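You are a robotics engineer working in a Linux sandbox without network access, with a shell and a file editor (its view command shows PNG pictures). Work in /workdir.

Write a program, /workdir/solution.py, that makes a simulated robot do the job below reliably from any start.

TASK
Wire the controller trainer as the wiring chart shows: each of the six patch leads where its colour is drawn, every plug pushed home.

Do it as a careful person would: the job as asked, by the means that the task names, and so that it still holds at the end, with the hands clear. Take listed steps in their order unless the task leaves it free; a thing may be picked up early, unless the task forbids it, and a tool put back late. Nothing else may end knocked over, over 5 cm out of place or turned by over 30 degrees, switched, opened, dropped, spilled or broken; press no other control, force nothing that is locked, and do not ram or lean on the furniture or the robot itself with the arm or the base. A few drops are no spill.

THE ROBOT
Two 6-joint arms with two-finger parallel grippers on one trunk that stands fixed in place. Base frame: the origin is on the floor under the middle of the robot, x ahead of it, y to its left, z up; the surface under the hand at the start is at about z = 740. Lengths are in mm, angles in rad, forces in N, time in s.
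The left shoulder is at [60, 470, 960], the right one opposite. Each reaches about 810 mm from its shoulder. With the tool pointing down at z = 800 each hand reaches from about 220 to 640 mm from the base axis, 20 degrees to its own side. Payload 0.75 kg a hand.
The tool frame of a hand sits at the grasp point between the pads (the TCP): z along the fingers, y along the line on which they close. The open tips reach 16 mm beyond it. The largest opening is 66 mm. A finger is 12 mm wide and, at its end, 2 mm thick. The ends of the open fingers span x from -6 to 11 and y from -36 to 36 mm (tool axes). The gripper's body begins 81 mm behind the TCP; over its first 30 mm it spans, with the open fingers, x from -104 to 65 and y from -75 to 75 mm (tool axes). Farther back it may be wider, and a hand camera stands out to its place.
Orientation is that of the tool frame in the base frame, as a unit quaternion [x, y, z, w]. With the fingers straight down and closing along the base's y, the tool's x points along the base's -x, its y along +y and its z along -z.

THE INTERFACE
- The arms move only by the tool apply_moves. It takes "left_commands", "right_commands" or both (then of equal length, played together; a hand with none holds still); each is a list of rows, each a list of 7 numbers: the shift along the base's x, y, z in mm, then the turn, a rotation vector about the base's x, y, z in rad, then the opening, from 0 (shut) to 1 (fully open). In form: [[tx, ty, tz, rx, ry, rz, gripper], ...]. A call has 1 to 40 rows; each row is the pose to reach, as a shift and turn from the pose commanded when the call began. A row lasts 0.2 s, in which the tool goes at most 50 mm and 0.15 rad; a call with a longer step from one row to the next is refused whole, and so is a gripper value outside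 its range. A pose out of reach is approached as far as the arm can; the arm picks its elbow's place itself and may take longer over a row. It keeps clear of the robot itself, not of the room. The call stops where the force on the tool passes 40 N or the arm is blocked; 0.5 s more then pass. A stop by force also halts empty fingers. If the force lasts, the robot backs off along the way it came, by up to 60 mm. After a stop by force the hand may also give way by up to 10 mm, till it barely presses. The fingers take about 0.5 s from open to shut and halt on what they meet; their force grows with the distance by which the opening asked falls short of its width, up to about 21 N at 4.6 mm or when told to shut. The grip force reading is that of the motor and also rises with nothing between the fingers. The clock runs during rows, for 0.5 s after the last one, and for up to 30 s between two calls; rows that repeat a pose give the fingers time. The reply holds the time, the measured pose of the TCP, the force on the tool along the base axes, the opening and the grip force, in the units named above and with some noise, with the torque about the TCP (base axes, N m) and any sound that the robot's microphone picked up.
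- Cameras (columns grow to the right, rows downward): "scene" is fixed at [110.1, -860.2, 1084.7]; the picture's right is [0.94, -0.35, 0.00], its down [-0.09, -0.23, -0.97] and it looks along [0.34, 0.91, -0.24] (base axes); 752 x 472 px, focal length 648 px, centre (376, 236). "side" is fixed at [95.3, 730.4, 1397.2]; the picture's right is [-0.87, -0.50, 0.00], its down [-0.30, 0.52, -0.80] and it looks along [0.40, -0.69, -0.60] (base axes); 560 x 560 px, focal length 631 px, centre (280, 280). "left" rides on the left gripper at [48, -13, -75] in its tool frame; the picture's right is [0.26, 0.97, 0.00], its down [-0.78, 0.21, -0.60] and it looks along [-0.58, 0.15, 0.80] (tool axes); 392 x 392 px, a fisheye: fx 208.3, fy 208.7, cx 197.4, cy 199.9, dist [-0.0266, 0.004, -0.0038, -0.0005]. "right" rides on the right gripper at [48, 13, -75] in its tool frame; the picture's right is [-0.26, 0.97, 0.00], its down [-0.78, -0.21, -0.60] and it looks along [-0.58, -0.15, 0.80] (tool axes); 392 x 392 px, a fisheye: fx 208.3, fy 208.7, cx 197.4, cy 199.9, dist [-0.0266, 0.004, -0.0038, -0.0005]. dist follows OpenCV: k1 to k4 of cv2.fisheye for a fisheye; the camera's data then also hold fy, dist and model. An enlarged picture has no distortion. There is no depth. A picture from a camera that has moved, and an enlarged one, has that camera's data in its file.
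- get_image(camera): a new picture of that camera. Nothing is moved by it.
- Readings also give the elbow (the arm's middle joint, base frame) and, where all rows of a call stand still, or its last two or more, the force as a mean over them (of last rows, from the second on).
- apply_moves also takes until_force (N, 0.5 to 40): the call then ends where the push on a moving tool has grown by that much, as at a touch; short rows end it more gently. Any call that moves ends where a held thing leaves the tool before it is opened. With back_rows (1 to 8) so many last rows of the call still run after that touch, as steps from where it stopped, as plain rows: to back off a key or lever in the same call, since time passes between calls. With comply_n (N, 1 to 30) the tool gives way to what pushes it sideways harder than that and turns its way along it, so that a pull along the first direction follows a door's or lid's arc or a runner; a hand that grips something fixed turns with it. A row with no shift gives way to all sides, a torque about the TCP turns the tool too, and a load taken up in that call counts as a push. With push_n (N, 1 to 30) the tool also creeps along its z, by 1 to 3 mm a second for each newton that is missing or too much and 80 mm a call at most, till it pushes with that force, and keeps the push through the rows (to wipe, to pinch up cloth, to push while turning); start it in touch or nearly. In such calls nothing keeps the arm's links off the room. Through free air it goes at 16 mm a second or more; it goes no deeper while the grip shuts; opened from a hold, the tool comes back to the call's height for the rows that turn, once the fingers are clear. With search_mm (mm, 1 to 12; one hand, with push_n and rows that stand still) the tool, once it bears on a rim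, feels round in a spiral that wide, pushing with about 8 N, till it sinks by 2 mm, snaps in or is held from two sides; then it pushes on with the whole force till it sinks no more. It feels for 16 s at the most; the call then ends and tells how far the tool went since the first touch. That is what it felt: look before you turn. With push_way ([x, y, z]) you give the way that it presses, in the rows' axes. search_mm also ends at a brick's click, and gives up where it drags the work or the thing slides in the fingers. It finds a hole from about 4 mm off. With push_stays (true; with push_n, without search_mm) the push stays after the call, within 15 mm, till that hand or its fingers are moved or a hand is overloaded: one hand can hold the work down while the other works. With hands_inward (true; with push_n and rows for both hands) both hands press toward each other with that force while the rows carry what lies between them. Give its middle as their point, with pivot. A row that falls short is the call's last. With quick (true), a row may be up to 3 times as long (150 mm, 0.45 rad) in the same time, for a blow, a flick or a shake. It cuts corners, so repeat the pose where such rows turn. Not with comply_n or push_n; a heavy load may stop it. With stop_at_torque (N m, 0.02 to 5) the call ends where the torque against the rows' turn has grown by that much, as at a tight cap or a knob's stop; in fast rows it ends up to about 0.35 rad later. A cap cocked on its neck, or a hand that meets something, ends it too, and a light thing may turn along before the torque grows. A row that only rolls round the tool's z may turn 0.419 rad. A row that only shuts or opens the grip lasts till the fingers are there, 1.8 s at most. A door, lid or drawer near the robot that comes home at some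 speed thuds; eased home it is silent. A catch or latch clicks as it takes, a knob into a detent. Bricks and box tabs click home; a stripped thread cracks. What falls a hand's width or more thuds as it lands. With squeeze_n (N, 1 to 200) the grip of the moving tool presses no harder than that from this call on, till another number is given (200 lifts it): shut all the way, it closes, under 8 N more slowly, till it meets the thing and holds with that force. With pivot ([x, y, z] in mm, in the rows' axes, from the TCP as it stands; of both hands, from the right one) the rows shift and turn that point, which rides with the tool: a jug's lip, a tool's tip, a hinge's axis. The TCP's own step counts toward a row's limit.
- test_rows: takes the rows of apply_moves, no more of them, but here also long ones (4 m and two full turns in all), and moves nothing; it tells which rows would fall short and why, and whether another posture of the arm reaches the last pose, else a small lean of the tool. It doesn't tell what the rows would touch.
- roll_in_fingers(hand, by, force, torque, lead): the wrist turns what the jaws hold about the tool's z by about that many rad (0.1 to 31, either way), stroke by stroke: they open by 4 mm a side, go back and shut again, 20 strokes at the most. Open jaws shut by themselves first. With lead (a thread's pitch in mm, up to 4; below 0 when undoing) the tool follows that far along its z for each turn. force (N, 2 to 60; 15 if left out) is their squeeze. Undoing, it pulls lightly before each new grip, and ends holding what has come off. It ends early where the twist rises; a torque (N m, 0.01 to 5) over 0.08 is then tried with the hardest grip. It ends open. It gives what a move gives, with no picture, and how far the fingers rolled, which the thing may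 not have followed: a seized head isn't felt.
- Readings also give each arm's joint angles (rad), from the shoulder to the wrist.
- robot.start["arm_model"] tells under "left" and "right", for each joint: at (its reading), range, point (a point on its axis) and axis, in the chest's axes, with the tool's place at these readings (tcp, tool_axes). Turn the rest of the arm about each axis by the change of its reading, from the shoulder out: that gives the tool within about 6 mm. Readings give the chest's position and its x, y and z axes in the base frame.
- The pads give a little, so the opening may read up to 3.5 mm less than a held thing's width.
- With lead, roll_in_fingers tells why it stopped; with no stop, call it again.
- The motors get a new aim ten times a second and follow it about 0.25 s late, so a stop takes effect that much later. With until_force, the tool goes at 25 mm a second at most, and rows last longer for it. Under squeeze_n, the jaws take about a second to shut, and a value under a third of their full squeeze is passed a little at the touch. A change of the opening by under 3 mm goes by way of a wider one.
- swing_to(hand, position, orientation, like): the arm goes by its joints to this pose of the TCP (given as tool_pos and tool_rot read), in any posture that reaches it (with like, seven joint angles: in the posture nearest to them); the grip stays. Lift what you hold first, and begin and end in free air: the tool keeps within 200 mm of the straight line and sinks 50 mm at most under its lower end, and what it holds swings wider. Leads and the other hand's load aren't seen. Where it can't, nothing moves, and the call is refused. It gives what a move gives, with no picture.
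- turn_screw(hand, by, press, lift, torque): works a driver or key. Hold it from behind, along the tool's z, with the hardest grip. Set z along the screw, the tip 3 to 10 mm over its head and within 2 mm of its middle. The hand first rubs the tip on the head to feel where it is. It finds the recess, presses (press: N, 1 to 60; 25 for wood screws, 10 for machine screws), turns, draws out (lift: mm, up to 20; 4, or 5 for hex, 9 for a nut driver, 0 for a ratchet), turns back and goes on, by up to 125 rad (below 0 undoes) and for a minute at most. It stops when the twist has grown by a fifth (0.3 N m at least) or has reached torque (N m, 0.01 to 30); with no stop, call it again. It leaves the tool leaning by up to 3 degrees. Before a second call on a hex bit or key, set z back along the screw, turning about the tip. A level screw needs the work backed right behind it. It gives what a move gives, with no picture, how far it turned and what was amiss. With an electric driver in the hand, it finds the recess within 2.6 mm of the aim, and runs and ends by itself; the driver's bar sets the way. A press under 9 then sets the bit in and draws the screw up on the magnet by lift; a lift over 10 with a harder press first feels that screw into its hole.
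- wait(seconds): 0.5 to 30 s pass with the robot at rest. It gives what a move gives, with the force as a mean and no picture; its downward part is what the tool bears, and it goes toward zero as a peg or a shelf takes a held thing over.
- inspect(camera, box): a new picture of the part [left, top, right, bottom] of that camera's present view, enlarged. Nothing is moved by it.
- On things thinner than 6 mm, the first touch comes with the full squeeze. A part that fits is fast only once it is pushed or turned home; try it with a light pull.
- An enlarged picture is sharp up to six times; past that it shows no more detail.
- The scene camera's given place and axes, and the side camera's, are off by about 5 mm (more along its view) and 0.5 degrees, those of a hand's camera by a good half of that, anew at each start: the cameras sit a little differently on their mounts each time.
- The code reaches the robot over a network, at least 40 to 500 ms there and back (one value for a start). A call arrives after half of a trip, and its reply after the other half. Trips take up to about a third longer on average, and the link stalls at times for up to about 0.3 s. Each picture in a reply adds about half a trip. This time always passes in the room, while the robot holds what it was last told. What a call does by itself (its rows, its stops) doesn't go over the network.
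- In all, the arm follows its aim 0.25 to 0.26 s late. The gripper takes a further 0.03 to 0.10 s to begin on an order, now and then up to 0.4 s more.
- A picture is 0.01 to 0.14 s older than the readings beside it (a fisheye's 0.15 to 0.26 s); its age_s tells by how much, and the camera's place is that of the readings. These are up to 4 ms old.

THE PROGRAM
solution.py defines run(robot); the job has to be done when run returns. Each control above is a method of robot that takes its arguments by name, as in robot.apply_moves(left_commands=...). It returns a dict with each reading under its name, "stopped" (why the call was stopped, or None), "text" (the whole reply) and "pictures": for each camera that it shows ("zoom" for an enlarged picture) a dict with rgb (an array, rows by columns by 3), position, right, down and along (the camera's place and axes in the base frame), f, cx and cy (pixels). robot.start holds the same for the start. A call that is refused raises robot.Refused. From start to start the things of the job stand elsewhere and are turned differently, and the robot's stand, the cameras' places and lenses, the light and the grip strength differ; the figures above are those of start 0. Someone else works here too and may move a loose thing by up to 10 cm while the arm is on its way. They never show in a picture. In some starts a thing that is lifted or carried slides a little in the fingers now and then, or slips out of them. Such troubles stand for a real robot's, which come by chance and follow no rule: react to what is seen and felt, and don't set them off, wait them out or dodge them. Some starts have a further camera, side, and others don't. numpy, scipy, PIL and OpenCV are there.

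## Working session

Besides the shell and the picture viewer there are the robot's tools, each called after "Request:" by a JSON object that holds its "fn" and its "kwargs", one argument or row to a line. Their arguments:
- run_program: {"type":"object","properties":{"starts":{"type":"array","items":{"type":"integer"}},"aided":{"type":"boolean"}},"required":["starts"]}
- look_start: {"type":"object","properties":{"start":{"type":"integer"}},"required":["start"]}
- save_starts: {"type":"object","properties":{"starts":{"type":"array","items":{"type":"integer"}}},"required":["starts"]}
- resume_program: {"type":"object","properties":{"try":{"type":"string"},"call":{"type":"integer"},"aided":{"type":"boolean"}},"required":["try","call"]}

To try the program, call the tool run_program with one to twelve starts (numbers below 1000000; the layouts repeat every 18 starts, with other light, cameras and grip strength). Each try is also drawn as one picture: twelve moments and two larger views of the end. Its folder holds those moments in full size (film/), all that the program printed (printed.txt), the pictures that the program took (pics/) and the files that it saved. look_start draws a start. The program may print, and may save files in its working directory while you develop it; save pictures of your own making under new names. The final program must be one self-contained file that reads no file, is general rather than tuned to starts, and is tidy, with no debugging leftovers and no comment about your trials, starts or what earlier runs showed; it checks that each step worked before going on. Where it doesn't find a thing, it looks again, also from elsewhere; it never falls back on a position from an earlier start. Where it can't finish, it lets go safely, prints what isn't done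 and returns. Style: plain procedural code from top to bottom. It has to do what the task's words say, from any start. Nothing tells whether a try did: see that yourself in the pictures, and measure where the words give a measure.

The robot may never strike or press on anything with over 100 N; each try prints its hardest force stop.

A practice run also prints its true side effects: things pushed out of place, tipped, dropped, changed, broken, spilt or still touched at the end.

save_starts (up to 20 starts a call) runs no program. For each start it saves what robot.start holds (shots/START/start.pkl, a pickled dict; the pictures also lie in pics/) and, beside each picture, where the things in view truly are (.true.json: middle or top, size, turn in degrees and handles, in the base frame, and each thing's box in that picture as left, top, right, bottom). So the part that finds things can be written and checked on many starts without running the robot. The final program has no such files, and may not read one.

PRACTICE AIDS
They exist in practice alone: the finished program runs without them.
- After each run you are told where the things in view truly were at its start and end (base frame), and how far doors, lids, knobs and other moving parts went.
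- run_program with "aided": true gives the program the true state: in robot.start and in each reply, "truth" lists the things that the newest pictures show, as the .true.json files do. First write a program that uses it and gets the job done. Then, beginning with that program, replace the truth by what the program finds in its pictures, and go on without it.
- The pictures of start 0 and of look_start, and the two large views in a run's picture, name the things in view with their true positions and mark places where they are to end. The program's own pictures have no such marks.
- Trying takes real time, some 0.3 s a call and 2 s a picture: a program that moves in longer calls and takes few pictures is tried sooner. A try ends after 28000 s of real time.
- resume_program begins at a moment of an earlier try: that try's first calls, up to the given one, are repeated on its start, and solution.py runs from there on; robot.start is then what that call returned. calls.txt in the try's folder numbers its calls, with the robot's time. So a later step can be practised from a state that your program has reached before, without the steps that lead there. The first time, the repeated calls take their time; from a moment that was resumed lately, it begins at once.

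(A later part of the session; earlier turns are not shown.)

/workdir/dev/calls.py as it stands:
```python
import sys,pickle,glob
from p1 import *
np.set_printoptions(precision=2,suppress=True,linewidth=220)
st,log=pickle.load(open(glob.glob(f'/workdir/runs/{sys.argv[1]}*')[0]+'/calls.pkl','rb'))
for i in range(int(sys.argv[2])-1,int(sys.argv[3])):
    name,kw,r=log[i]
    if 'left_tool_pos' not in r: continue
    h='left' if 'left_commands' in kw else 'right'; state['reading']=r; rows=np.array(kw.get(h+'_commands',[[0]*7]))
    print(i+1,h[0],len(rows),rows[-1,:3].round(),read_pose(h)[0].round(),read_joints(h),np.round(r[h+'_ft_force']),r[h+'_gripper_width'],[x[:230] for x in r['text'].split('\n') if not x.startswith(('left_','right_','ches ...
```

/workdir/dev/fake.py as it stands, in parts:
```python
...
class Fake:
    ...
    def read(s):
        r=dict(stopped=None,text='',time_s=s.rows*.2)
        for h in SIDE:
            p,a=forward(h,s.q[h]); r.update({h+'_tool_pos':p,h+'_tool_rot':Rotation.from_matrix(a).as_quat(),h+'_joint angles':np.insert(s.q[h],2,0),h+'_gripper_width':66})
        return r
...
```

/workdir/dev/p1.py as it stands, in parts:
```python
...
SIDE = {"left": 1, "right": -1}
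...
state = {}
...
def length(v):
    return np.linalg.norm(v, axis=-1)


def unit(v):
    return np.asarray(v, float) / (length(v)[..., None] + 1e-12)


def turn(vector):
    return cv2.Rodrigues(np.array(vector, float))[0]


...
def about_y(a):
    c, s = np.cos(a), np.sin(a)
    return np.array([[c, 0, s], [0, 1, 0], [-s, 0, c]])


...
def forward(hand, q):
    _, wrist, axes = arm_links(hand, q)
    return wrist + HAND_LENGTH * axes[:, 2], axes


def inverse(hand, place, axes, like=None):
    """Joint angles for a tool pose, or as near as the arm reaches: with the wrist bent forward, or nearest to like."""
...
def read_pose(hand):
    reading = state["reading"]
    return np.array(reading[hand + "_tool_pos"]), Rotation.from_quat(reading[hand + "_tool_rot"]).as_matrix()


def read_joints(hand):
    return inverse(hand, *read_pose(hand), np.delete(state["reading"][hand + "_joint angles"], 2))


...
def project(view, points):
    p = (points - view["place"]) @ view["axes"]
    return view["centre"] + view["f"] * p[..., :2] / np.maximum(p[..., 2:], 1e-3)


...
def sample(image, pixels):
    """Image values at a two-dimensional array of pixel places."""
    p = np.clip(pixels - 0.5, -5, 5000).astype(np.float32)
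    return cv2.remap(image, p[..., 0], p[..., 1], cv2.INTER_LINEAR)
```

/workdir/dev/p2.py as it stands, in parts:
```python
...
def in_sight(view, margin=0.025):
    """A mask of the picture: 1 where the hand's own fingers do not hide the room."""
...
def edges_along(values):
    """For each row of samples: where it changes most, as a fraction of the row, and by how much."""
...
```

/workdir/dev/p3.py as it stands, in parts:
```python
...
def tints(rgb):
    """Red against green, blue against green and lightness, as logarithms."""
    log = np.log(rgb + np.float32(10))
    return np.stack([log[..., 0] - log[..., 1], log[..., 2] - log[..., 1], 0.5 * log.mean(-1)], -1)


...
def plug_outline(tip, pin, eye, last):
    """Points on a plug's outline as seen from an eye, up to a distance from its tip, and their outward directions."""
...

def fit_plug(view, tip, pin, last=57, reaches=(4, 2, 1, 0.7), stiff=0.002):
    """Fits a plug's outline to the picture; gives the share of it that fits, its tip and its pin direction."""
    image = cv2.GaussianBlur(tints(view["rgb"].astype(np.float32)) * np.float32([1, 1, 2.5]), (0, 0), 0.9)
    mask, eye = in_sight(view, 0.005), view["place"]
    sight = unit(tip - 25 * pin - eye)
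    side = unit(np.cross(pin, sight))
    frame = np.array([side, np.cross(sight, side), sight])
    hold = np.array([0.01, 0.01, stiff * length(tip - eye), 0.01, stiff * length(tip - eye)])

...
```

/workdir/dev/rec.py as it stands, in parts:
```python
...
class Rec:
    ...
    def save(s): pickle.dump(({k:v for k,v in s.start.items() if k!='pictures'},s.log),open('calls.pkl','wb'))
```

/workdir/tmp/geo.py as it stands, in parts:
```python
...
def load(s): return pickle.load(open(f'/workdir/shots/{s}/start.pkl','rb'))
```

```bash
cd /workdir; for s in 2 0; do grep -E "=====|push|plan|move|held|grip" runs/013_start$s/log.txt | sed -e "s/\"[a-z]* joints allow[^\"]*\",//" -e 's/np.float64//g' -e 's/stopped in row.*//' -e 's/\([0-9]\.[0-9][0-9]\)[0-9]*/\1/g' | awk '/held/{h=h" |"substr($0,index($0,"held")+4); next} {if(h!="")print "     ",substr(h,1,230); h=""; print}' | cut -c1-230 | head -42; echo; done
```

```text
[59 205s] ===== surveyed
[63 210s] plan yellow 2 {'left': (0.54), 'right': (0.56)} 0.5 left [ 51.   0. 180.]
[73 234s] grip 11.2 [25.5 -0.  34. ] 51.0
       | 0.98 [28.  -0.3 29.2] 49.6 0.7 | 0.91 [28.4  0.  29.8] 52.8 0.3 | 0.83 [30.4 -0.6 27.7] 61.0 -1.4 | 0.81 [27.8  0.3 30.4] 50.3 1.1 | 0.79 [28.9 -0.3 29.6] 54.6 -0.5 | 0.85 [28.7 -0.3 29.5] 54.0 -0.3
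[93 278s] STOPPED 
[93 278s] push [ 5.6 -2.8 -6.8] [ 'the left tool went since the first touch: [2.5, -0.2, -6.7]', '
[97 281s] ===== yellow 2 False
[118 321s] plan yellow 2 {'left': (0.54), 'right': (0.56)} 1.6 right [ 51.   0. 180.]
[128 339s] grip 11.7 [25.  -0.  33.1] 50.0
       | 0.94 [27.3 -0.3 31.6] 54.0 -1.2 | 0.86 [30.5  1.2 22.7] 57.4 1.5 | 0.84 [28.2  0.8 25.1] 48.5 0.4 | 0.88 [27.3  0.6 26. ] 44.8 -0.1 | 0.9 [25.3 -0.7 36.2] 51.0 0.1 | 0.79 [28.9  0.3 28.4] 58.7 0.1 | 0.78 [30.3  1.  23.4] 
[150 382s] STOPPED 
[150 382s] push [ -3.3  -4.3 -14. ] [ 'the right tool went since the first touch: [-2.2, -6.4, -14.6]', '
[154 386s] ===== yellow 2 False
[161 402s] plan yellow 2 {'left': (0.54), 'right': (0.56)} 2.7 right [ 51. -17. 180.]
[171 425s] grip 11.2 [24.  -0.  40.5] 51.0
       | 0.87 [26.1  0.7 33.9] 42.1 3.2 | 0.69 [34.7  2.3 29. ] 64.9 6.1 | 0.61 [32.9  2.1 25.6] 49.3 3.9 | 0.58 [28.5  0.3 22.8] 49.1 0.5 | 0.7 [21.2 -1.3 29.8] 45.6 16.7 | 0.52 [26.6 -0.4 33.2] 46.0 12.0 | 0.59 [28.3  1.2 32.1] 
[193 466s] STOPPED 
[193 466s] push [ 3.7  1.7 -7.9] [ 'the right tool went since the first touch: [3.1, -0.1, -11.0]', '
[197 470s] ===== yellow 2 False
[204 485s] plan yellow 8 {'left': (0.35), 'right': (0.35)} inf left [ 46. -17. 180.]
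[204 485s] move 3.1 left [115.   0. 180.] [325.   15.1 746.3] 100.0
[213 507s] grip 10.9 [37.9 -0.   4.3] 115.0
[220 520s] ===== yellow 8 False
[226 532s] plan yellow 8 {'left': (0.35), 'right': (0.35)} inf left [ 46. -17. 180.]
[226 532s] move 2.3 left [ 90.   0. 180.] [324.   55.1 746.3] 100.0
[235 553s] grip 10.9 [36.8  0.  16.9] 90.0
[242 566s] ===== yellow 8 False
[248 576s] plan yellow 8 {'left': (0.35), 'right': (0.35)} inf left [ 46. -17. 180.]
[248 576s] move 2.2 left [ 90.   0. 180.] [324.   55.1 746.3] 100.0
[257 596s] grip 10.9 [35.8  0.  15.4] 90.0
[264 609s] ===== yellow 8 False
[269 620s] plan black 3 {'left': (0.79), 'right': (0.38)} 0.4 right [ 51.   0. 180.]
[279 644s] grip 10.9 [25.8  0.  32.6] 50.0
       | 1.0 [27.4 -0.5 29.6] 50.5 -0.6 | 0.98 [27.5 -0.5 29.9] 50.9 -0.6 | 0.92 [28.5 -0.2 28.7] 54.6 0.2 | 0.96 [29.2 -0.1 28. ] 57.8 0.5 | 0.89 [29.9  1.  17.5] 87.7 3.9 | 0.7 [34.3  1.4 19.6] 83.7 4.2 | 0.81 [31.4  2.1 11.5] 1
[301 680s] push [-4.4  9.2 33.2] [ 'the right tool went since the first touch: [-8.9, 8.6, 0.8]', 'stops so far: 1, the hardest at 43 N']
[305 684s] ===== black 3 False
[320 707s] plan black 3 {'left': (0.79), 'right': (0.38)} 0.4 right [ 51.   0. 180.]
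[332 736s] grip 10.9 [25.5 -0.  33.3] 51.0
       | 0.9 [28.8  0.8 35. ] 48.4 2.9 | 0.81 [26.7  1.  34.3] 37.2 1.6 | 0.84 [27.2  0.9 33.5] 38.6 1.2 | 0.8 [26.1  0.3 37.1] 37.8 1.2 | 0.86 [28.1  1.  35.1] 45.2 3.0 | 0.81 [28.   0.8 35.5] 45.1 2.5 | 0.93 [29.5  1.1 34.1] 50.
[354 782s] push [ 0.9  4.1 -2.1] [ 'the right tool went since the first touch: [-1.7, -0.3, -2.1]', 'stops so far: 1, the hardest at 43 N']
[358 786s] ===== black 3 False
[377 807s] plan black 3 {'left': (0.79), 'right': (0.38)} 2.9 right [ 56. -17. 180.]

[61 194s] ===== surveyed
[65 199s] plan yellow 2 {'left': (0.39), 'right': (0.82)} 0.9 left [ 51.  -9. 180.]
[75 221s] grip 11.0 [29.5 -0.  30.9] 51.0
       | 0.95 [28.2 -1.7 34.9] 50.5 -1.7 | 0.86 [29.8 -1.5 33.2] 55.9 -2.0 | 0.88 [28.2 -1.1 34.8] 49.9 -0.8 | 0.79 [30.1 -1.7 29.9] 52.3 -0.3 | 0.69 [30.2 -2.5 24.3] 78.4 -4.9 | 0.74 [30.9 -6.2 -6.8] 29.6 1.8 | 0.81 [26.1  1.2 21
[98 269s] push [ 28.7   0.6 -11.1] [ 'the left tool went since the first touch: [4.5, -2.0, -3.7]']
[102 272s] ===== yellow 2 False
[140 338s] plan yellow 2 {'left': (0.39), 'right': (0.82)} inf left [ 46. -17. 180.]
[140 338s] move 2.3 left [130.   0. 180.] [337.8 162.4 744.7] 60.0
[151 362s] grip 11.5 [27.8 -0.  -2.8] 130.0
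[158 374s] ===== yellow 2 False
[164 384s] plan yellow 2 {'left': (0.39), 'right': (0.82)} 1.5 left [ 51. -17. 180.]
[175 405s] grip 11.7 [27.4 -0.  36.6] 51.0
       | 0.83 [26.9 -1.1 44. ] 51.6 -2.3 | 0.81 [30.6 -1.8 36.6] 61.7 -2.2 | 0.9 [29.3 -1.7 35.3] 51.1 0.1 | 0.9 [31.4 -2.5 30.7] 55.5 -1.6 | 0.89 [29.1 -1.7 36.4] 51.7 -0.4 | 0.97 [28.4 -1.8 33.6] 43.9 0.3 | 0.97 [29.  -1.8 33.1]
[197 447s] push [-0.1 -1.3 -1.1] [ 'the left tool went since the first touch: [-5.8, 1.8, -4.0]', 'stops so far: 1, the hardest at 41 N']
[201 451s] ===== yellow 2 False
[207 460s] plan yellow 8 {'left': (0.33), 'right': (0.37)} inf left [ 46. -17. 180.]
[207 460s] move inf None None None None
[209 460s] ===== yellow 8 False
[213 465s] plan yellow 8 {'left': (0.33), 'right': (0.37)} inf left [ 46. -17. 180.]
[213 465s] move inf None None None None
[215 465s] ===== yellow 8 False
[221 475s] plan yellow 8 {'left': (0.33), 'right': (0.37)} inf left [ 46. -17. 180.]
[221 475s] move inf None None None None
[223 475s] ===== yellow 8 False
[228 487s] plan black 3 {'left': (0.60), 'right': (0.57)} 1.7 right [ 51.   0. 180.]
[237 507s] grip 11.0 [30.9  0.  33.2] 51.0
       | 1.0 [31.4  0.6 32.4] 50.0 0.2 | 0.65 [26.9  4.8 20.6] 32.8 8.3 | 0.64 [30.9  2.9 10.6] 38.4 4.0 | 0.7 [34.   0.6 -4.9] 28.4 -6.6 | 0.62 [27.9  1.   7.6] 20.3 7.1 | 0.77 [26.4  1.6 19.1] 20.7 21.3 | 0.59 [28.  -1.3 14.7] 1
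[259 551s] push [-7.8 -4.5 -1.1] [ 'the right tool went since the first touch: [-4.0, 1.9, 0.0]', 'stops so far: 1, the hardest at 41 N']
[263 555s] ===== black 3 False
[282 584s] plan black 3 {'left': (0.60), 'right': (0.57)} 1.5 left [ 51.   0. 180.]
[293 609s] grip 11.0 [27.8  0.  30.1] 50.0
       | 0.8 [29.7  0.1 34.5] 49.3 1.4 | 0.85 [28.8 -0.5 35.1] 45.4 0.5 | 0.78 [29.3 -0.6 34.4] 47.3 0.2 | 0.72 [29.  -0.5 34.4] 45.7 0.4 | 0.76 [24.6  0.3 38.9] 31.4 2.4 | 0.85 [29.1 -0.5 34.5] 46.6 0.6 | 0.79 [25.2  0.1 38.5] 33
[315 650s] STOPPED 
[315 650s] push [ 3.  -2.3 -6.3] [ 'the left tool went since the first touch: [-8.1, 1.7, -7.5]', 'stops so far: 1, the hardest at 41 N', '
[319 654s] ===== black 3 False
[329 670s] plan black 3 {'left': (0.60), 'right': (0.57)} 2.8 left [ 51.  17. 180.]
[339 692s] grip 11.0 [28.6  0.  32.7] 51.0
       | 0.76 [20.6 -0.5 37.1] 34.2 -0.6 | 0.82 [21.3 -1.3 36.2] 36.6 -2.1 | 0.78 [20.7 -1.  36.5] 34.8 -1.4 | 0.96 [21.9 -1.7 31.7] 33.2 -0.2 | 0.88 [22.  -1.7 31.8] 33.7 -0.3
[355 726s] STOPPED 
[355 726s] push [ 4.2 -2.8 -3.9] [ 'the left tool went since the first touch: [-0.5, 1.5, -6.3]', 'stops so far: 1, the hardest at 41 N', '
[359 730s] ===== black 3 False
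[373 750s] plan black 7 {'left': (0.30), 'right': (0.54)} inf left [ 46. -17. 180.]
```

```bash
cd /workdir/dev; sed -n 8,26p ../runs/013_start2/log.txt | cut -c1-130; python calls.py 013_start2 84 95 | cut -c1-330; python dbg.py 013_start2 5 7 9 11 13 15 $(grep -A22 "plan black 3" ../runs/013_start2/log.txt | grep held | head -6 | sed 's/.*#\([0-9]*\)\].*/\1/')
```

```text
[68 226s #3] confirm yellow 0.86 [393.1 203.2 744.4] 9.0 0.01
[70 228s #4] confirm yellow 0.89 [392.7 203.  744.9] 9.0 0.02
[72 233s] down [-1.6 -1.2  0.2] [-0.   0.3 -0.4]
[73 234s] grip 11.2 [25.5 -0.  34. ] 51.0
[75 237s #5] held 0.98 [28.  -0.3 29.2] 49.6 0.7
[75 237s] bearing left 2 0.6 -18.0
[79 250s #6] socket 0.31 2.9 [ 0.3  0.3 -0.3] [-0.1 -0.1  0.1]
[80 250s #7] held 0.91 [28.4  0.  29.8] 52.8 0.3
[80 250s] aim 45 [ 1.  -1.3 47.6] [-3.1  0.1]
[82 254s #8] socket 1.0 2.8 [-0.   0.3 -0.6] [-0.1  0.   0.2]
[83 254s #9] held 0.83 [30.4 -0.6 27.7] 61.0 -1.4
[83 254s] aim 20 [-3.9  1.7 20.9] [-8.3  1.1]
[85 256s #10] socket 0.97 2.9 [ 0.4 -0.1 -0.6] [-0.   0.   0.1]
[86 256s #11] held 0.81 [27.8  0.3 30.4] 50.3 1.1
[86 256s] aim 6 [ 4.6 -2.   9.4] [11.3 -1.4]
[88 259s #12] socket 0.97 2.9 [ 0.1 -0.1 -0.5] [-0.   0.1  0.2]
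[89 259s #13] held 0.79 [28.9 -0.3 29.6] 54.6 -0.5
[89 259s] aim 5 [-1.5  1.8  2.6] [-4.8 -0. ]
[91 262s #14] socket 1.0 3.0 [ 0.1  0.  -0.4] [-0.1  0.   0.1]
84 l 6 [ -2.  -1. -16.] [512.   2. 838.] [ 0.96  0.84  1.39 -1.68  0.55  1.96] [ 1. -2. -0.] 10.9 []
87 l 6 [ 3.  1. -3.] [515.   5. 834.] [ 0.93  0.84  1.27 -1.1   0.53  1.44] [-0. -0.  0.] 10.9 []
90 l 5 [-2. -2.  2.] [514.   3. 835.] [ 0.95  0.84  1.33 -1.35  0.51  1.66] [ 2. -2.  0.] 10.9 []
93 l 3 [0. 0. 0.] [517.   2. 824.] [ 0.95  0.87  1.32 -1.48  0.52  1.8 ] [ 1. -1. -0.] 11.2 ['the left tool went since the first touch: [2.5, -0.2, -6.7]', 'stopped in row 3 (left hand): it sank and bears again, or is held from two sides; the commanded pose is now the measured one']
94 l 2 [0. 0. 0.] [517.   2. 823.] [ 0.95  0.87  1.32 -1.47  0.52  1.79] [ 0. -1. -0.] 22.9 []
95 l 9 [-28.   9.  29.] [490.  11. 847.] [ 0.98  0.76  1.46 -1.48  0.54  1.82] [ 2. -2. -2.] 22.9 []
```

View /workdir/tmp/a.png

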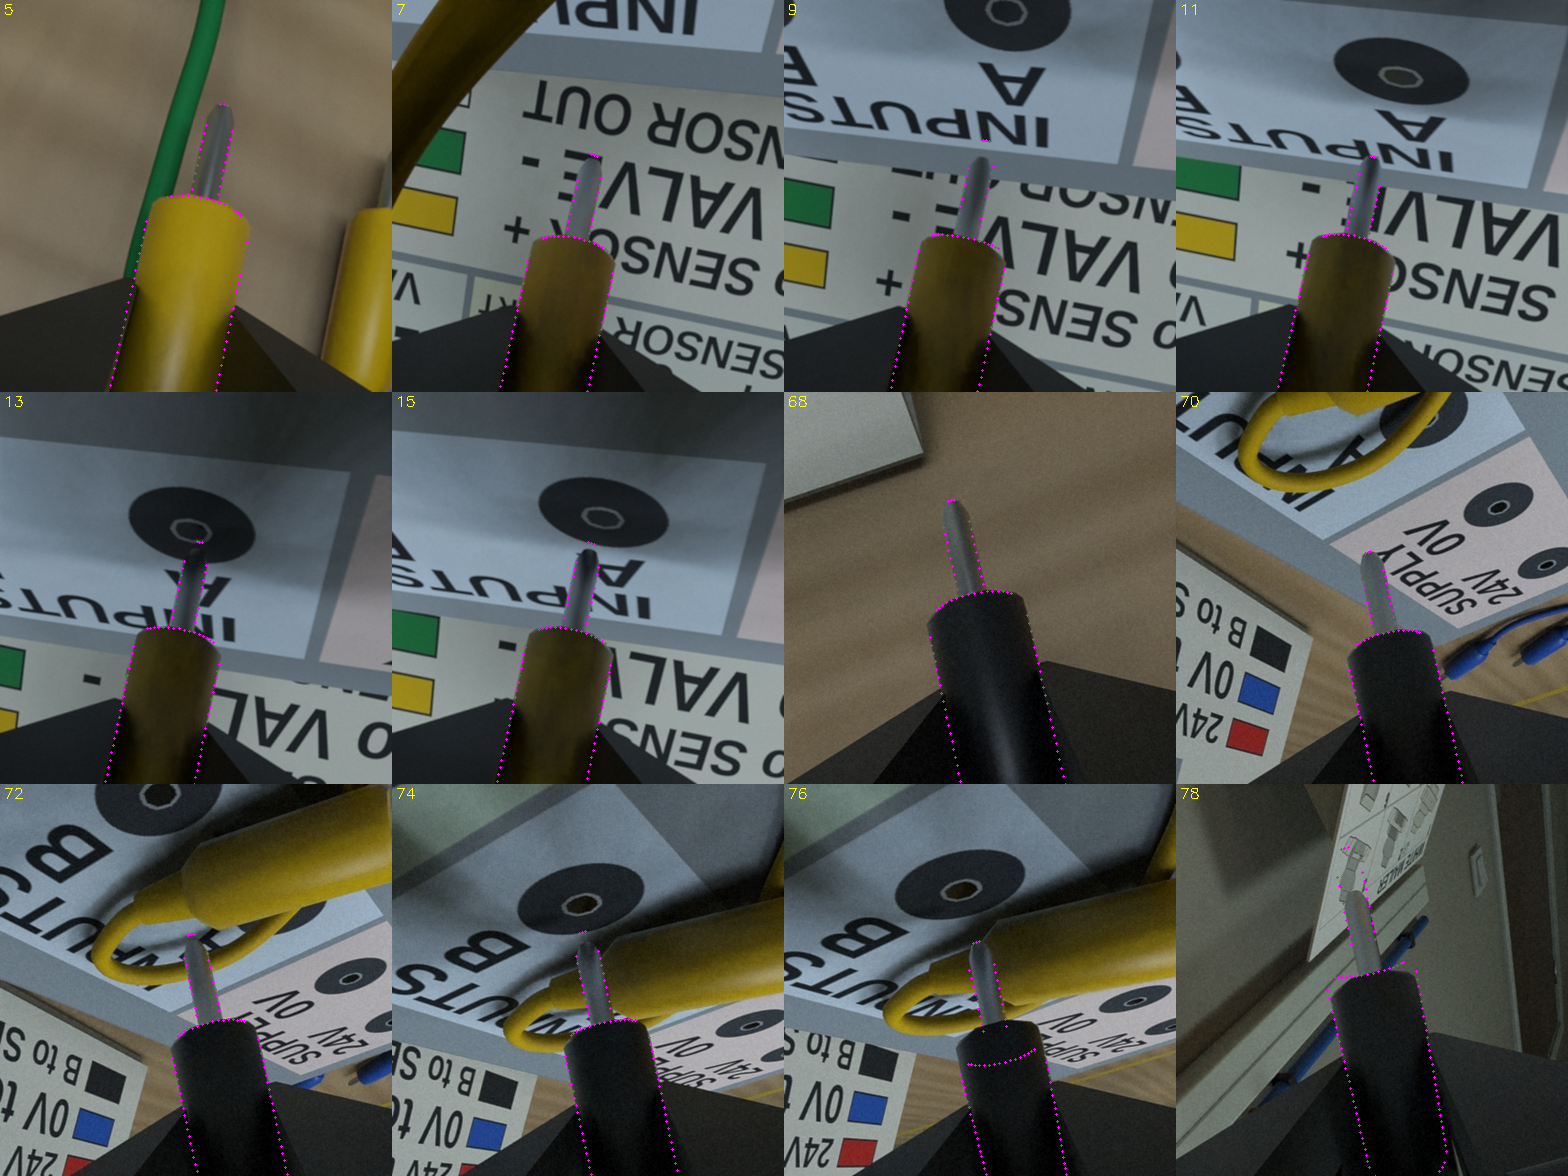

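```bash
cd /workdir/dev; python calls.py 013_start0 143 152 | cut -c1-200; python calls.py 013_start0 406 413 | cut -c1-200;  python calls.py 013_start0 436 442 | cut -c1-200; python calls.py 013_start0 288 293 | cut -c1-200; grep -h "held" ../runs/013_start*/log.txt | wc -l
```

```text
143 l 8 [ -3. -15. -19.] [394. 211. 785.] [ 0.36  0.63  1.79  0.81  1.02 -2.24] [ 1.  0. -1.] 23.0 []
145 l 7 [ -6. -10. -14.] [388. 202. 772.] [ 0.39  0.66  1.79  0.83  0.98 -2.25] [-3.  2. -0.] 23.0 []
147 l 6 [-3. -8. -6.] [387. 191. 766.] [ 0.41  0.68  1.8   0.88  0.95 -2.26] [-0. -0.  0.] 23.0 []
148 l 8 [ -6.  -8. -17.] [384. 187. 755.] [ 0.42  0.7   1.8   0.9   0.93 -2.27] [ 2.  9. 15.] 24.6 []
149 l 6 [-3. -4. -6.] [384. 187. 755.] [ 0.42  0.7   1.8   0.9   0.92 -2.27] [-4. 16. 22.] 25.4 []
150 l 6 [-4. -4. -6.] [387. 186. 755.] [ 0.42  0.7   1.79  0.9   0.92 -2.27] [-0. -1. -1.] 26.6 ['stops so far: 1, the hardest at 41 N', 'stopped in row 4 (left hand): the force on the tool passed its
151 l 2 [0. 0. 0.] [386. 186. 755.] [ 0.42  0.7   1.79  0.9   0.92 -2.28] [ 2. -1. -1.] 11.5 ['stops so far: 1, the hardest at 41 N']
152 l 8 [ 1.  0. 44.] [385. 187. 796.] [ 0.42  0.6   1.81  0.84  0.98 -2.18] [ 2. -0. -1.] 11.5 ['stops so far: 1, the hardest at 41 N']
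407 l 7 [  5. -13. -16.] [325. 164. 773.] [ 0.71  0.43  2.34  2.26  0.41 -2.7 ] [ 1.  0. -1.] 23.0 ['stops so far: 1, the hardest at 41 N']
409 l 5 [ 1. -5. -4.] [325. 159. 769.] [ 0.72  0.45  2.33  2.31  0.41 -2.73] [ 0.  0. -0.] 23.0 ['stops so far: 1, the hardest at 41 N']
410 l 8 [  5. -10. -17.] [330. 150. 758.] [ 0.73  0.51  2.29  2.37  0.42 -2.78] [-3.  5.  7.] 23.0 ['stops so far: 1, the hardest at 41 N']
411 l 5 [-1. -1. -6.] [331. 149. 758.] [ 0.73  0.52  2.29  2.36  0.43 -2.78] [-2.  2.  5.] 23.4 ['stops so far: 2, the hardest at 43 N', 'stopped in row 3 (left hand): the force on the tool passed its
412 l 5 [-2. -0. -6.] [332. 149. 758.] [ 0.73  0.51  2.28  2.36  0.43 -2.77] [-1.  4. 11.] 23.5 ['stops so far: 2, the hardest at 43 N']
413 l 2 [0. 0. 0.] [332. 149. 758.] [ 0.73  0.51  2.28  2.35  0.43 -2.78] [-2.  3.  7.] 11.0 ['stops so far: 2, the hardest at 43 N']
436 l 7 [  2. -15. -16.] [322. 159. 772.] [ 0.66  0.46  2.28  1.86  0.46 -2.51] [ 1. -1. -2.] 22.9 ['stops so far: 2, the hardest at 43 N']
438 l 5 [ 3. -3. -4.] [326. 158. 770.] [ 0.66  0.47  2.27  1.92  0.45 -2.53] [ 0.  0. -0.] 22.9 ['stops so far: 2, the hardest at 43 N']
439 l 8 [  1. -13. -19.] [331. 147. 757.] [ 0.68  0.53  2.24  2.02  0.47 -2.63] [-6. 10. 12.] 23.0 ['stops so far: 2, the hardest at 43 N']
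440 l 6 [-3. -2. -6.] [332. 146. 757.] [ 0.68  0.53  2.23  2.02  0.46 -2.63] [-0.  0.  1.] 23.2 ['stops so far: 3, the hardest at 48 N', 'stopped in row 3 (left hand): the force on the tool passed its
441 l 6 [-4. -1. -6.] [332. 146. 757.] [ 0.68  0.53  2.23  2.01  0.46 -2.61] [0. 4. 8.] 22.2 ['stops so far: 3, the hardest at 48 N']
442 l 2 [0. 0. 0.] [330. 145. 757.] [ 0.68  0.53  2.23  2.    0.47 -2.61] [-1.  3.  6.] 11.0 ['stops so far: 3, the hardest at 48 N']
288 l 7 [  4.  -9. -15.] [500.  38. 815.] [0.61 0.9  1.11 0.71 0.89 1.74] [0. 0. 0.] 23.2 ['stops so far: 1, the hardest at 41 N']
290 l 5 [ 2. -5. -5.] [503.  34. 812.] [0.62 0.92 1.06 0.69 0.91 1.75] [-4.  3.  1.] 23.2 ['stops so far: 1, the hardest at 41 N']
291 l 8 [ -2. -11. -19.] [502.  22. 798.] [0.63 0.97 1.02 0.71 0.9  1.75] [-4.  4.  0.] 23.2 ['stops so far: 1, the hardest at 41 N']
292 l 5 [-1.  0. -5.] [503.  22. 798.] [0.63 0.97 1.02 0.7  0.89 1.75] [1. 1. 7.] 23.4 ['stops so far: 1, the hardest at 41 N']
293 l 2 [0. 0. 0.] [503.  21. 798.] [0.63 0.97 1.01 0.71 0.89 1.75] [ 2. -0.  7.] 11.0 ['stops so far: 1, the hardest at 41 N']
147
```

```bash
cd /workdir/dev; python - <<'EOF'
s=open('p3.py').read()
a=s.index('def fit_plug')
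s=s[:a]+'''def fit_plug(view, tip, pin, last=57, reaches=(4, 2, 1, 0.7), firm=(0.03, 0.05)):
    """Fits a plug's outline to the picture, holding its distance and its pitch as firmly as told.

    Gives the share of the outline that fits, the tip and the pin's direction.
    """
    if "tints" not in view:
        rgb = view["rgb"].astype(np.float32) + 20
        view.update(tints=cv2.GaussianBlur(tints(rgb) * np.float32([1, 1, 2.5]), (0, 0), 0.9), mask=in_sight(view, 0.005))
    eye = view["place"]
    sight = unit(tip - 25 * pin - eye)
    side = unit(np.cross(pin, sight))
    frame = np.array([side, np.cross(sight, side), sight])
    hold = np.array([0.01, 0.01, firm[0], 0.01, firm[1]])

    def moved(x):
        way = unit(pin + (x[3] * side + x[4] * np.cross(side, pin)) / 25)
        return tip - 25 * pin + x[:3] @ frame + 25 * way, way

    def errors(x, edges, normals):
        return ((project(view, plug_outline(*moved(x), eye, last)[0]) - edges) * normals).sum(1)

    x = np.zeros(5)
    for reach in reaches:
        points, outward = plug_outline(*moved(x), eye, last)
        offsets = np.linspace(-1, 1, int(12 * reach) + 5)
        pixels = project(view, points[:, None] + reach * offsets[:, None] * outward[:, None])
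        values = sample(view["tints"], pixels)
        where, strength = edges_along(length(values[:, 2:] - values[:, :-2]) * np.exp(-0.5 * offsets[1:-1] ** 2))
        span = pixels[:, -1] - pixels[:, 0]
        seen = sample(view["mask"], pixels).min(1) > 0.99
        edges = pixels[:, 0] + where[:, None] * span, 2 * reach * span / (length(span)[:, None] ** 2 + 1e-6)
        weight = np.clip(strength / 0.045, 0, 1) * seen
        error = errors(x, *edges)
        slopes = np.transpose([(errors(x + step, *edges) - error) / 0.01 for step in 0.01 * np.eye(5)])
        change = np.zeros(5)
        for scale in reach / np.array([2, 3, 4, 6, 6, 6]):
            trust = slopes.T * weight ** 2 / (1 + ((error + slopes @ change) / scale) ** 2)
            change = -np.linalg.solve(trust @ slopes + np.diag(hold ** 2), trust @ error + hold ** 2 * x)
        x = x + change
    fits = (np.abs(errors(x, *edges)) < 0.25) & (weight > 0.4)
    sides = fits[:-19].sum() / max(seen[:-19].sum(), 0.5 * len(seen[:-19]))
    return (0.6 * sides + 0.4 * fits[-19:].mean(), *moved(x))
'''
open('p3.py','w').write(s)
EOF
cat > v11.py <<'EOF'
from p5 import *
import pickle,re,time
np.set_printoptions(precision=1,suppress=True,linewidth=200)
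for s in (0,2,4,7):
    run=f'/workdir/runs/013_start{s}'; state.update(pickle.load(open(sorted(__import__('glob').glob(run+'/state_*'))[0],'rb')))
    first=None; out=''
    for line in open(run+'/log.txt'):
        m=re.search(r'grip (\S+) \[(.*)\] (\S+)',line)
        if m: print(out); t=np.array(m[2].split(),float); b=np.radians(float(m[3])); held=(t,about_y(b)[:,2]); first=True; out=f'{s} {t[::2]} {m[3]}:'
        m=re.search(r'#(\d+)\] held',line)
        if m:
            v,_,_=pickle.load(open(f'{run}/dbg/{int(m[1]):03d}.pkl','rb')); P,A=forward(v['hand'],v['read']+state['offsets'][v['hand']][:6])
            tip,pin=P+A@held[0],A@held[1]
            best=max((fit_plug(v,tip+sh*pin+ac*A[:,1],pin,last=30,firm=(0.4,0.3)) for sh,ac in ((0,0),(4,0),(-4,0),(0,2.5),(0,-2.5))),key=lambda f:f[0])
            if first:
                held=((best[1]-P)@A,best[2]@A); first=False; out+=f' #{m[1]} {best[0]:.2f} {held[0]} {np.degrees(np.arctan2(held[1][0],held[1][2])):.0f} ->'
            else:
                keep=fit_plug(v,tip,pin,last=30,reaches=(0.7,0.7),firm=(2,2)); out+=f' {keep[0]:.2f}/{best[0]:.2f}/{length(best[1]-tip):.1f}'
    print(out)
EOF
time python v11.py | grep -e '->'
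```

```text
0 [29.5 30.9] 51.0: #5 0.98 [28.6 -1.9 32.9] 50 -> 0.82/0.86/0.6 0.88/0.91/0.7 0.78/0.83/1.5 0.95/0.90/0.8 0.76/0.81/0.8 0.22/0.60/7.0
0 [27.4 36.6] 51.0: #32 0.99 [28.9 -1.8 36.9] 51 -> 0.85/0.73/1.9 0.79/0.92/0.5 0.87/0.85/0.6 0.84/0.91/0.5 0.74/0.79/0.9 0.74/0.83/1.1
0 [30.9 33.2] 51.0: #55 1.00 [31.3  0.5 33.2] 51 -> 0.72/0.73/0.9 0.84/0.86/0.2 0.65/0.65/2.9 0.41/0.48/2.5 0.49/0.52/4.6 0.44/0.72/3.2
0 [27.8 30.1] 50.0: #75 0.86 [30.2 -0.5 32.1] 48 -> 0.78/0.82/1.2 0.81/0.77/1.6 0.75/0.74/0.6 0.83/0.85/0.5 0.81/0.88/0.8 0.74/0.81/0.5
0 [28.6 32.7] 51.0: #95 0.65 [25.7 -2.1 30.9] 50 -> 0.73/0.80/0.9 0.57/0.63/1.0 0.75/0.79/1.4 0.67/0.76/0.5
2 [25.5 34. ] 51.0: #5 0.81 [27.   0.5 34.2] 52 -> 0.73/0.87/2.1 0.76/0.75/0.5 0.76/0.75/1.8 0.65/0.80/2.3 0.76/0.75/0.8
2 [25.  33.1] 50.0: #22 0.90 [27.  -0.4 32.3] 53 -> 0.63/0.68/0.9 0.69/0.72/1.0 0.65/0.82/1.4 0.73/0.80/1.7 0.78/0.80/0.5 0.80/0.84/0.9
2 [24.  40.5] 51.0: #39 0.62 [17.9  5.4 37.2] 47 -> 0.67/0.64/5.4 0.58/0.72/2.2 0.46/0.65/6.6 0.51/0.57/3.5 0.47/0.63/2.2 0.50/0.68/3.8
2 [25.8 32.6] 50.0: #68 0.93 [26.9 -0.8 31.9] 52 -> 0.91/0.96/1.0 0.88/0.90/2.4 0.90/0.92/0.5 0.95/0.98/0.8 0.79/0.83/1.2 0.72/0.82/1.3
2 [25.5 33.3] 51.0: #88 0.83 [28.1  1.  33.8] 52 -> 0.63/0.72/1.6 0.79/0.74/1.5 0.75/0.73/3.1 0.73/0.80/2.4 0.78/0.72/1.5 0.69/0.85/1.6
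2 [26.9 34. ] 56.0: #114 0.76 [26.4  2.1 34.2] 54 -> 0.78/0.84/1.3 0.85/0.89/1.4 0.74/0.92/1.6 0.73/0.81/1.9 0.72/0.87/1.9 0.81/0.81/2.3
2 [30.5 32.6] 56.0: #132 0.88 [29.6  0.  32.7] 54 -> 0.90/0.93/0.3 0.86/0.89/0.9 0.85/0.87/1.0
2 [30.  34.3] 57.0: #163 0.94 [30.7 -0.2 34.3] 57 -> 0.93/0.94/0.3 0.96/0.97/0.9 0.73/0.74/1.3 0.78/0.77/0.6 0.94/0.91/0.7 0.74/0.78/0.5
4 [26.8 33.3] 50.0: #5 1.00 [27.8 -1.1 32.2] 51 -> 0.84/0.82/0.9 0.73/0.75/0.6 0.80/0.75/1.4 0.68/0.71/0.7 0.70/0.74/0.8 0.77/0.77/0.9
4 [28.9 34. ] 56.0: #22 0.81 [29.2  0.7 34.1] 56 ->
4 [28.7 34. ] 51.0: #31 0.90 [29.7 -0.1 35.8] 51 -> 0.89/0.84/0.8 0.77/0.85/0.7 0.93/0.94/1.0 0.79/0.85/1.1 0.71/0.72/2.3 0.75/0.88/0.6
7 [29.1 31.9] 51.0: #5 1.00 [29.2 -1.7 30.6] 52 -> 0.82/0.82/0.6 0.92/0.92/1.1 0.87/0.85/0.6 0.66/0.89/2.0 0.82/0.82/2.1 0.80/0.87/0.9
7 [29.6 33.1] 51.0: #27 1.00 [30.1 -1.1 33.1] 50 -> 0.80/0.94/1.6 0.90/0.90/3.1 0.78/0.94/1.4 0.94/0.88/0.8 0.82/0.96/0.8
7 [28.1 31.5] 51.0: #47 1.00 [28.5 -1.3 31. ] 52 -> 0.73/0.74/0.4 1.00/1.00/0.4 1.00/1.00/0.8 0.98/1.00/0.2 0.94/0.96/1.0 0.91/0.95/0.2
7 [26.2 37.6] 51.0: #66 0.94 [26.8  1.3 37.1] 51 -> 0.88/0.92/1.4 0.92/0.93/1.3 0.97/0.96/0.6
7 [30.9 30. ] 56.0: #78 1.00 [31.2  0.4 29.8] 56 -> 0.80/0.83/0.5 0.77/0.77/0.8 0.68/0.74/0.5 0.76/0.72/2.0 0.70/0.67/5.2 0.74/0.68/0.8
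real	0m7.062s
user	0m6.168s
sys	0m0.429s
```

```bash
cd /workdir/dev; cat > fr.py <<'EOF'
import sys,pickle,glob
from p1 import *
np.set_printoptions(precision=1,suppress=True,linewidth=220)
D=[]
for run in sorted(glob.glob(f'/workdir/runs/{sys.argv[1]}*')):
    st,log=pickle.load(open(run+'/calls.pkl','rb')); prev=st; aim={}
    for h in SIDE: state['reading']=st; aim[h]=read_pose(h)
    for i,(name,kw,r) in enumerate(log):
        if 'left_tool_pos' not in r: continue
        h='left' if 'left_commands' in kw else 'right'; rows=np.array(kw[h+'_commands'])
        state['reading']=prev; P,R=read_pose(h); q0=read_joints(h); e0=inverse(h,*aim[h],q0)-q0
        state['reading']=r; q1=read_joints(h); aim[h]=(aim[h][0]+rows[-1,:3],turn(rows[-1,3:6])@aim[h][1])
        if r['stopped'] or 'push_n' in kw or 'out of reach' in r['text']: aim[h]=read_pose(h)
        elif len(rows)>4 and len(rows)<40 and np.allclose(rows[-2],rows[-3]):
            want=inverse(h,P+rows[-1,:3],turn(rows[-1,3:6])@R,q1); e1=inverse(h,*aim[h],q1)-q1
            D.append(np.r_[int(run.split('start')[1]),h=='left',i+1,len(rows),(want-q0)*1000,(q1-want)*1000,e0*1000,e1*1000,read_pose(h)[0]-(P+rows[-1,:3]),read_pose(h)[0][2]])
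        prev=r
D=np.array(D); np.save('/workdir/tmp/fr.npy',D)
for d in D[(D[:,0]==4)&(D[:,2]>60)&(D[:,2]<175)]: print(int(d[2]),int(d[3]),'dq',d[4:10].round().astype(int),'err',d[10:16],'aim-q',d[22:28],'dP',d[28:31])
EOF
python fr.py 013
```

```text
65 7 dq [ -42   71   -9 -210  -15  189] err [-4.  -3.7 10.   1.2 -5.9 -4.3] aim-q [  -1.2   19.7    2.1 -112.4   22.4  115.5] dP [-2.9  3.1 -1.3]
67 7 dq [ -32   80  -55 -105    3   81] err [-4.3  4.5 -1.5 -2.5 -1.8 -0.5] aim-q [   3.    14.9    2.3 -101.8   28.   107.6] dP [ 0.5  1.2 -1.5]
69 5 dq [ -5  20 -13 -26   3  24] err [ 1.5 -1.   2.9 10.9  0.8 -7.7] aim-q [   1.4   16.    -0.9 -110.3   28.1  112.8] dP [-1.4  1.  -0.4]
70 8 dq [-25  74 -44 -96   6  79] err [ 11.  -12.3   3.8  -5.2   4.8   7.1] aim-q [ -9.8  28.2  -5.6 -96.8  26.8  97.2] dP [-0.4 -4.5  4.8]
72 8 dq [   0 -157   16  279  -51 -308] err [ -3.6  16.7 -12.8 -10.5  -0.1   9.7] aim-q [  -2.9    9.    15.  -127.    16.6  128. ] dP [ 3.3 -0.9 -3.3]
74 12 dq [ -96 -265    1 -393   43 -629] err [-12.7   9.1  -8.2  14.1  15.8 -25.3] aim-q [ 20.7  -7.6   4.7 -17.1 -14.1  22.8] dP [-0.4 -0.7  0.2]
76 7 dq [  7  27  25 -41 -47  74] err [ 0.2 -0.8 -0.5 -2.9 -4.4  3.1] aim-q [ -3.5  -3.3 -21.8  11.4   4.7  -7.4] dP [ 0.6 -1.1  0.7]
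79 8 dq [  7  57   9 -40 -13  89] err [-0.5 -5.5  1.8 -0.8  2.9  1.2] aim-q [ -3.    0.2 -20.6  11.6  -0.   -8.1] dP [0.2 0.6 2.6]
82 7 dq [-31   9   5  61 -66 -13] err [ 1.   0.7 -0.8 -0.6  2.9 -1.2] aim-q [ -4.   -0.6 -19.4  13.5  -1.8  -7. ] dP [-0.3 -0.   0.1]
85 5 dq [ 18  21  -1 -59  28  24] err [ 0.   4.2 -2.2  0.9 -2.9  2.5] aim-q [ -3.9  -5.4 -16.7  11.9  -0.1  -9.6] dP [ 0.  -0.6 -1.9]
88 5 dq [ 16  29   8 -97  46  98] err [-2.4 -4.7  4.8 -0.2 -6.2 -3.3] aim-q [ -1.3  -2.  -19.6  10.1   3.6  -5.4] dP [0.7 0.5 0.7]
91 7 dq [-39  10  17 -20 -41  73] err [ 16.5  -7.6  -1.4 -13.9   8.7   1.5] aim-q [-17.5   4.8 -17.   24.6  -5.7  -6.9] dP [-3.7 -6.9  6.8]
96 9 dq [ 60 -61   7  45  67 -29] err [-3.5 35.9 -4.9  9.6 -9.1  4.9] aim-q [  2.7 -36.1   4.4  -9.8   8.8  -5.9] dP [ -0.8   2.5 -18.7]
99 22 dq [ -858  -398    17  1476   232 -1371] err [  4.2  -1.3 -27.3   1.3  28.6  49.8] aim-q [ -0.8 -22.2  -2.    1.3  -1.1 -10.4] dP [ 0.5 -2.4  8.8]
104 13 dq [ 197  354 -199  251 -277  206] err [  1.5   0.3  19.4  -1.1 -17.5  -5.1] aim-q [  1.4 -30.5  -0.6  -5.7   2.3  -0.5] dP [-2.1  1.1 -6.1]
105 6 dq [ 20  26 -10  12 -23  -1] err [-1.4 -0.3 -4.7 -7.5  7.9  5.6] aim-q [  2.9 -31.3   6.4   1.5  -6.8  -6.4] dP [0.4 1.5 0.9]
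107 7 dq [ 27  31   8  20 -51  -6] err [ 0.9  2.6  1.4  7.3 -5.8 -1.7] aim-q [  2.1 -35.4   8.2  -6.   -2.8  -5.4] dP [-0.1 -1.4 -1.2]
109 5 dq [ 6  9 -2 -3 -7  1] err [-1.  -4.8  4.2  0.   1.6 -3. ] aim-q [  3.1 -31.    4.9  -6.1  -4.6  -2.6] dP [-0.5  0.8  1.5]
110 8 dq [ 19  40  -6  12 -37  -6] err [-4.4 -8.4  1.3  0.1  5.3  4.4] aim-q [  7.6 -24.3   7.1  -6.2 -11.6  -7.9] dP [1.4 1.6 4.3]
112 8 dq [  0 -75 -19 -26  74  64] err [ 3.1 27.2 -2.7 -4.2 -4.4  1.1] aim-q [  3.  -47.4   1.6  -3.7   0.1   2.5] dP [ -2.3   0.3 -14.4]
115 9 dq [-37 -61 -23 -22  88  24] err [ 0.8 -1.7 -7.4  0.3  7.2  9.7] aim-q [  1.4 -37.8  -5.3  -2.    0.3  -4.7] dP [ 0.2 -0.9  3.2]
118 10 dq [  93 -154 -214 -227  197  447] err [  3.9  46.1 -62.1 -10.7  23.3   6.4] aim-q [  0.3 -52.5   1.5  -2.    4.2  -6.6] dP [ 6.2 -4.4 -6.3]
121 13 dq [-226  -38  154  -62  280 -977] err [-16.5 -11.9 -21.3  42.8  36.4   0.2] aim-q [  0.8 -29.7   3.2  -5.9   0.7 -12.7] dP [-1.6  1.  15.4]
125 30 dq [  415   202   -31  -376  -443 -2359] err [ -5.5  21.1 -28.3  12.9  47.4 -19.2] aim-q [ -2.5 -30.2   3.1   9.8  -1.8 -13.8] dP [-2.7  3.1 -3.1]
126 7 dq [  5  -1  59 -13 -98  19] err [ 0.7  1.1  5.5  0.3 -2.4 -2.1] aim-q [ -3.  -33.3   1.7   9.4  -1.7 -12.8] dP [-1.1  0.5 -2.2]
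128 7 dq [ -2  24  20   0 -48  -2] err [-1.  -8.7  4.1  2.1  5.3  0.6] aim-q [ -2.  -27.    2.4   7.5  -9.3 -13.9] dP [-0.7  0.9  3.6]
130 6 dq [  2  17   4  -2 -22   0] err [-1.5 -0.4 -0.2 -2.5 -7.8 -4.7] aim-q [ -0.5 -27.6   4.7  10.1  -2.6  -9.4] dP [ 2.1 -0.2  0.3]
131 8 dq [  2  31  16   3 -38   5] err [-1.  -5.6 -4.8  2.   6.5 -1. ] aim-q [  0.5 -24.2  13.6   8.  -11.1  -8.7] dP [ 0.9 -0.6  4.4]
133 8 dq [  0 -59 -45   0 104   0] err [ 1.3 26.7 -2.2 -1.1 -0.4  0.8] aim-q [ -0.7 -48.6  11.4   8.9  -8.6  -8.7] dP [ -2.1   1.3 -14. ]
134 15 dq [-182 -419  947   -1 -548  542] err [ 17.9 -40.3   1.9 -30.3  19.   38.8] aim-q [ -4.  -25.7   7.3   6.9  -5.4 -14.6] dP [ 0.2 -3.1 15.1]
135 14 dq [ -18  144    5   30 -129  -39] err [  1.8 -12.3   2.5  -3.   12.7   9. ] aim-q [ -6.  -15.2   9.8  11.7 -21.  -25.3] dP [-1.1  0.3  4.3]
137 9 dq [   0 -111  -12    0  123    0] err [ -4.1  19.6   5.8   0.9 -19.1  -8.1] aim-q [ -2.1 -34.7   4.4   7.4  -4.9 -12.5] dP [-0.7  2.1 -8.7]
140 15 dq [ 169   -5 -532 -376  738 -115] err [ -5.5   0.9 -16.4   2.9  -0.9 -11.8] aim-q [  0.4 -19.5  -3.3   6.1   0.4 -12.6] dP [ 4.1 -1.3  3.5]
143 10 dq [ 13 -35  51 106 123 378] err [ 2.3 17.7 -6.8 -7.1 -1.8 -0.5] aim-q [  1.7 -37.7   3.4   5.4   3.9  -6.4] dP [ 2.  -1.2 -5.1]
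147 35 dq [-632   81  571 1137 -675 1730] err [ 12.  -16.   -8.4 -47.8  29.5  73.4] aim-q [  0.7 -24.9   0.3  -6.3  -1.6  -2.2] dP [-5.2 -0.6  5.9]
148 8 dq [  22   56   13   92  -73 -101] err [-1.2  2.4 -2.1  1.   0.7 -6.9] aim-q [  1.9 -28.3   4.8  -6.9  -4.4   4.4] dP [ 0.6  0.2 -0.4]
150 7 dq [ 40  41   4  54 -47 -22] err [ 0.5  1.3 -1.9  1.1 -1.6  0.4] aim-q [  1.6 -30.3   8.2  -8.6  -4.2   4.3] dP [ 0.8 -0.3 -0.3]
152 5 dq [ 12  15  -1  15 -11 -10] err [-0.6 -0.9  1.4 -3.3 -0.6 -2.8] aim-q [  2.3 -29.6   7.4  -5.2  -4.1   7. ] dP [-0.5  0.7 -0.1]
153 8 dq [ 30  51  -9  54 -34 -35] err [ -7.4 -14.4   6.9  -1.    2.6   8.7] aim-q [  9.8 -15.7   2.2  -3.8  -8.1  -2.5] dP [1.1 2.3 4.4]
155 8 dq [   0 -130   14  -83   64  127] err [  5.4  18.5  -4.2  -0.1 -10.8   5.3] aim-q [  1.7 -33.7   4.5  -5.4   3.5  -1.3] dP [-0.6 -0.7 -6.9]
157 28 dq [ 1038   169  -675 -1798   665  1313] err [ -7.9   5.7   6.8   0.6 -11.4 -42.5] aim-q [  6.7 -27.4  -7.6 -10.7  12.    0.6] dP [ 2.9  2.2 -5. ]
158 7 dq [  8  36   9  -3 -26  86] err [ 3.9 -7.7 -0.  -2.3  1.9  7.9] aim-q [  3.  -21.2  -4.2  -8.7  10.1  -5.6] dP [-1.  -1.4  3.9]
161 8 dq [ -8  51  12   3 -46   2] err [-2.1 -0.2  5.2 -3.9 -4.4  4.5] aim-q [  5.  -23.5  -5.2  -4.1  13.3  -8.3] dP [ 1.1  1.  -0.9]
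164 7 dq [ -50  -23   53   59 -113    0] err [ 2.7  9.1 -3.9 -1.   5.2 -1.8] aim-q [  2.6 -33.6  -0.3  -1.1   9.3  -4.4] dP [-1.   0.1 -2.7]
167 6 dq [ 45  38 -48 -49  82  30] err [  1.7 -10.5   9.    1.8   0.6   1.6] aim-q [  1.  -23.1  -8.2  -5.1   7.1  -6.6] dP [-1.3  1.   2.8]
170 8 dq [  79  258 -154 -290  305   85] err [ -1.   -4.9   2.   -4.2 -14.8  -7.5] aim-q [  1.9 -24.6   4.4  -8.6  11.7   0.4] dP [ 1.7 -2.2  0.4]
173 8 dq [ -84 -234  147  272 -287 -115] err [  0.2  19.9 -18.1   2.9  14.8   3.2] aim-q [  3.  -40.1  10.6  -5.8   6.2  -2.5] dP [-0.1 -0.1 -4.3]
```

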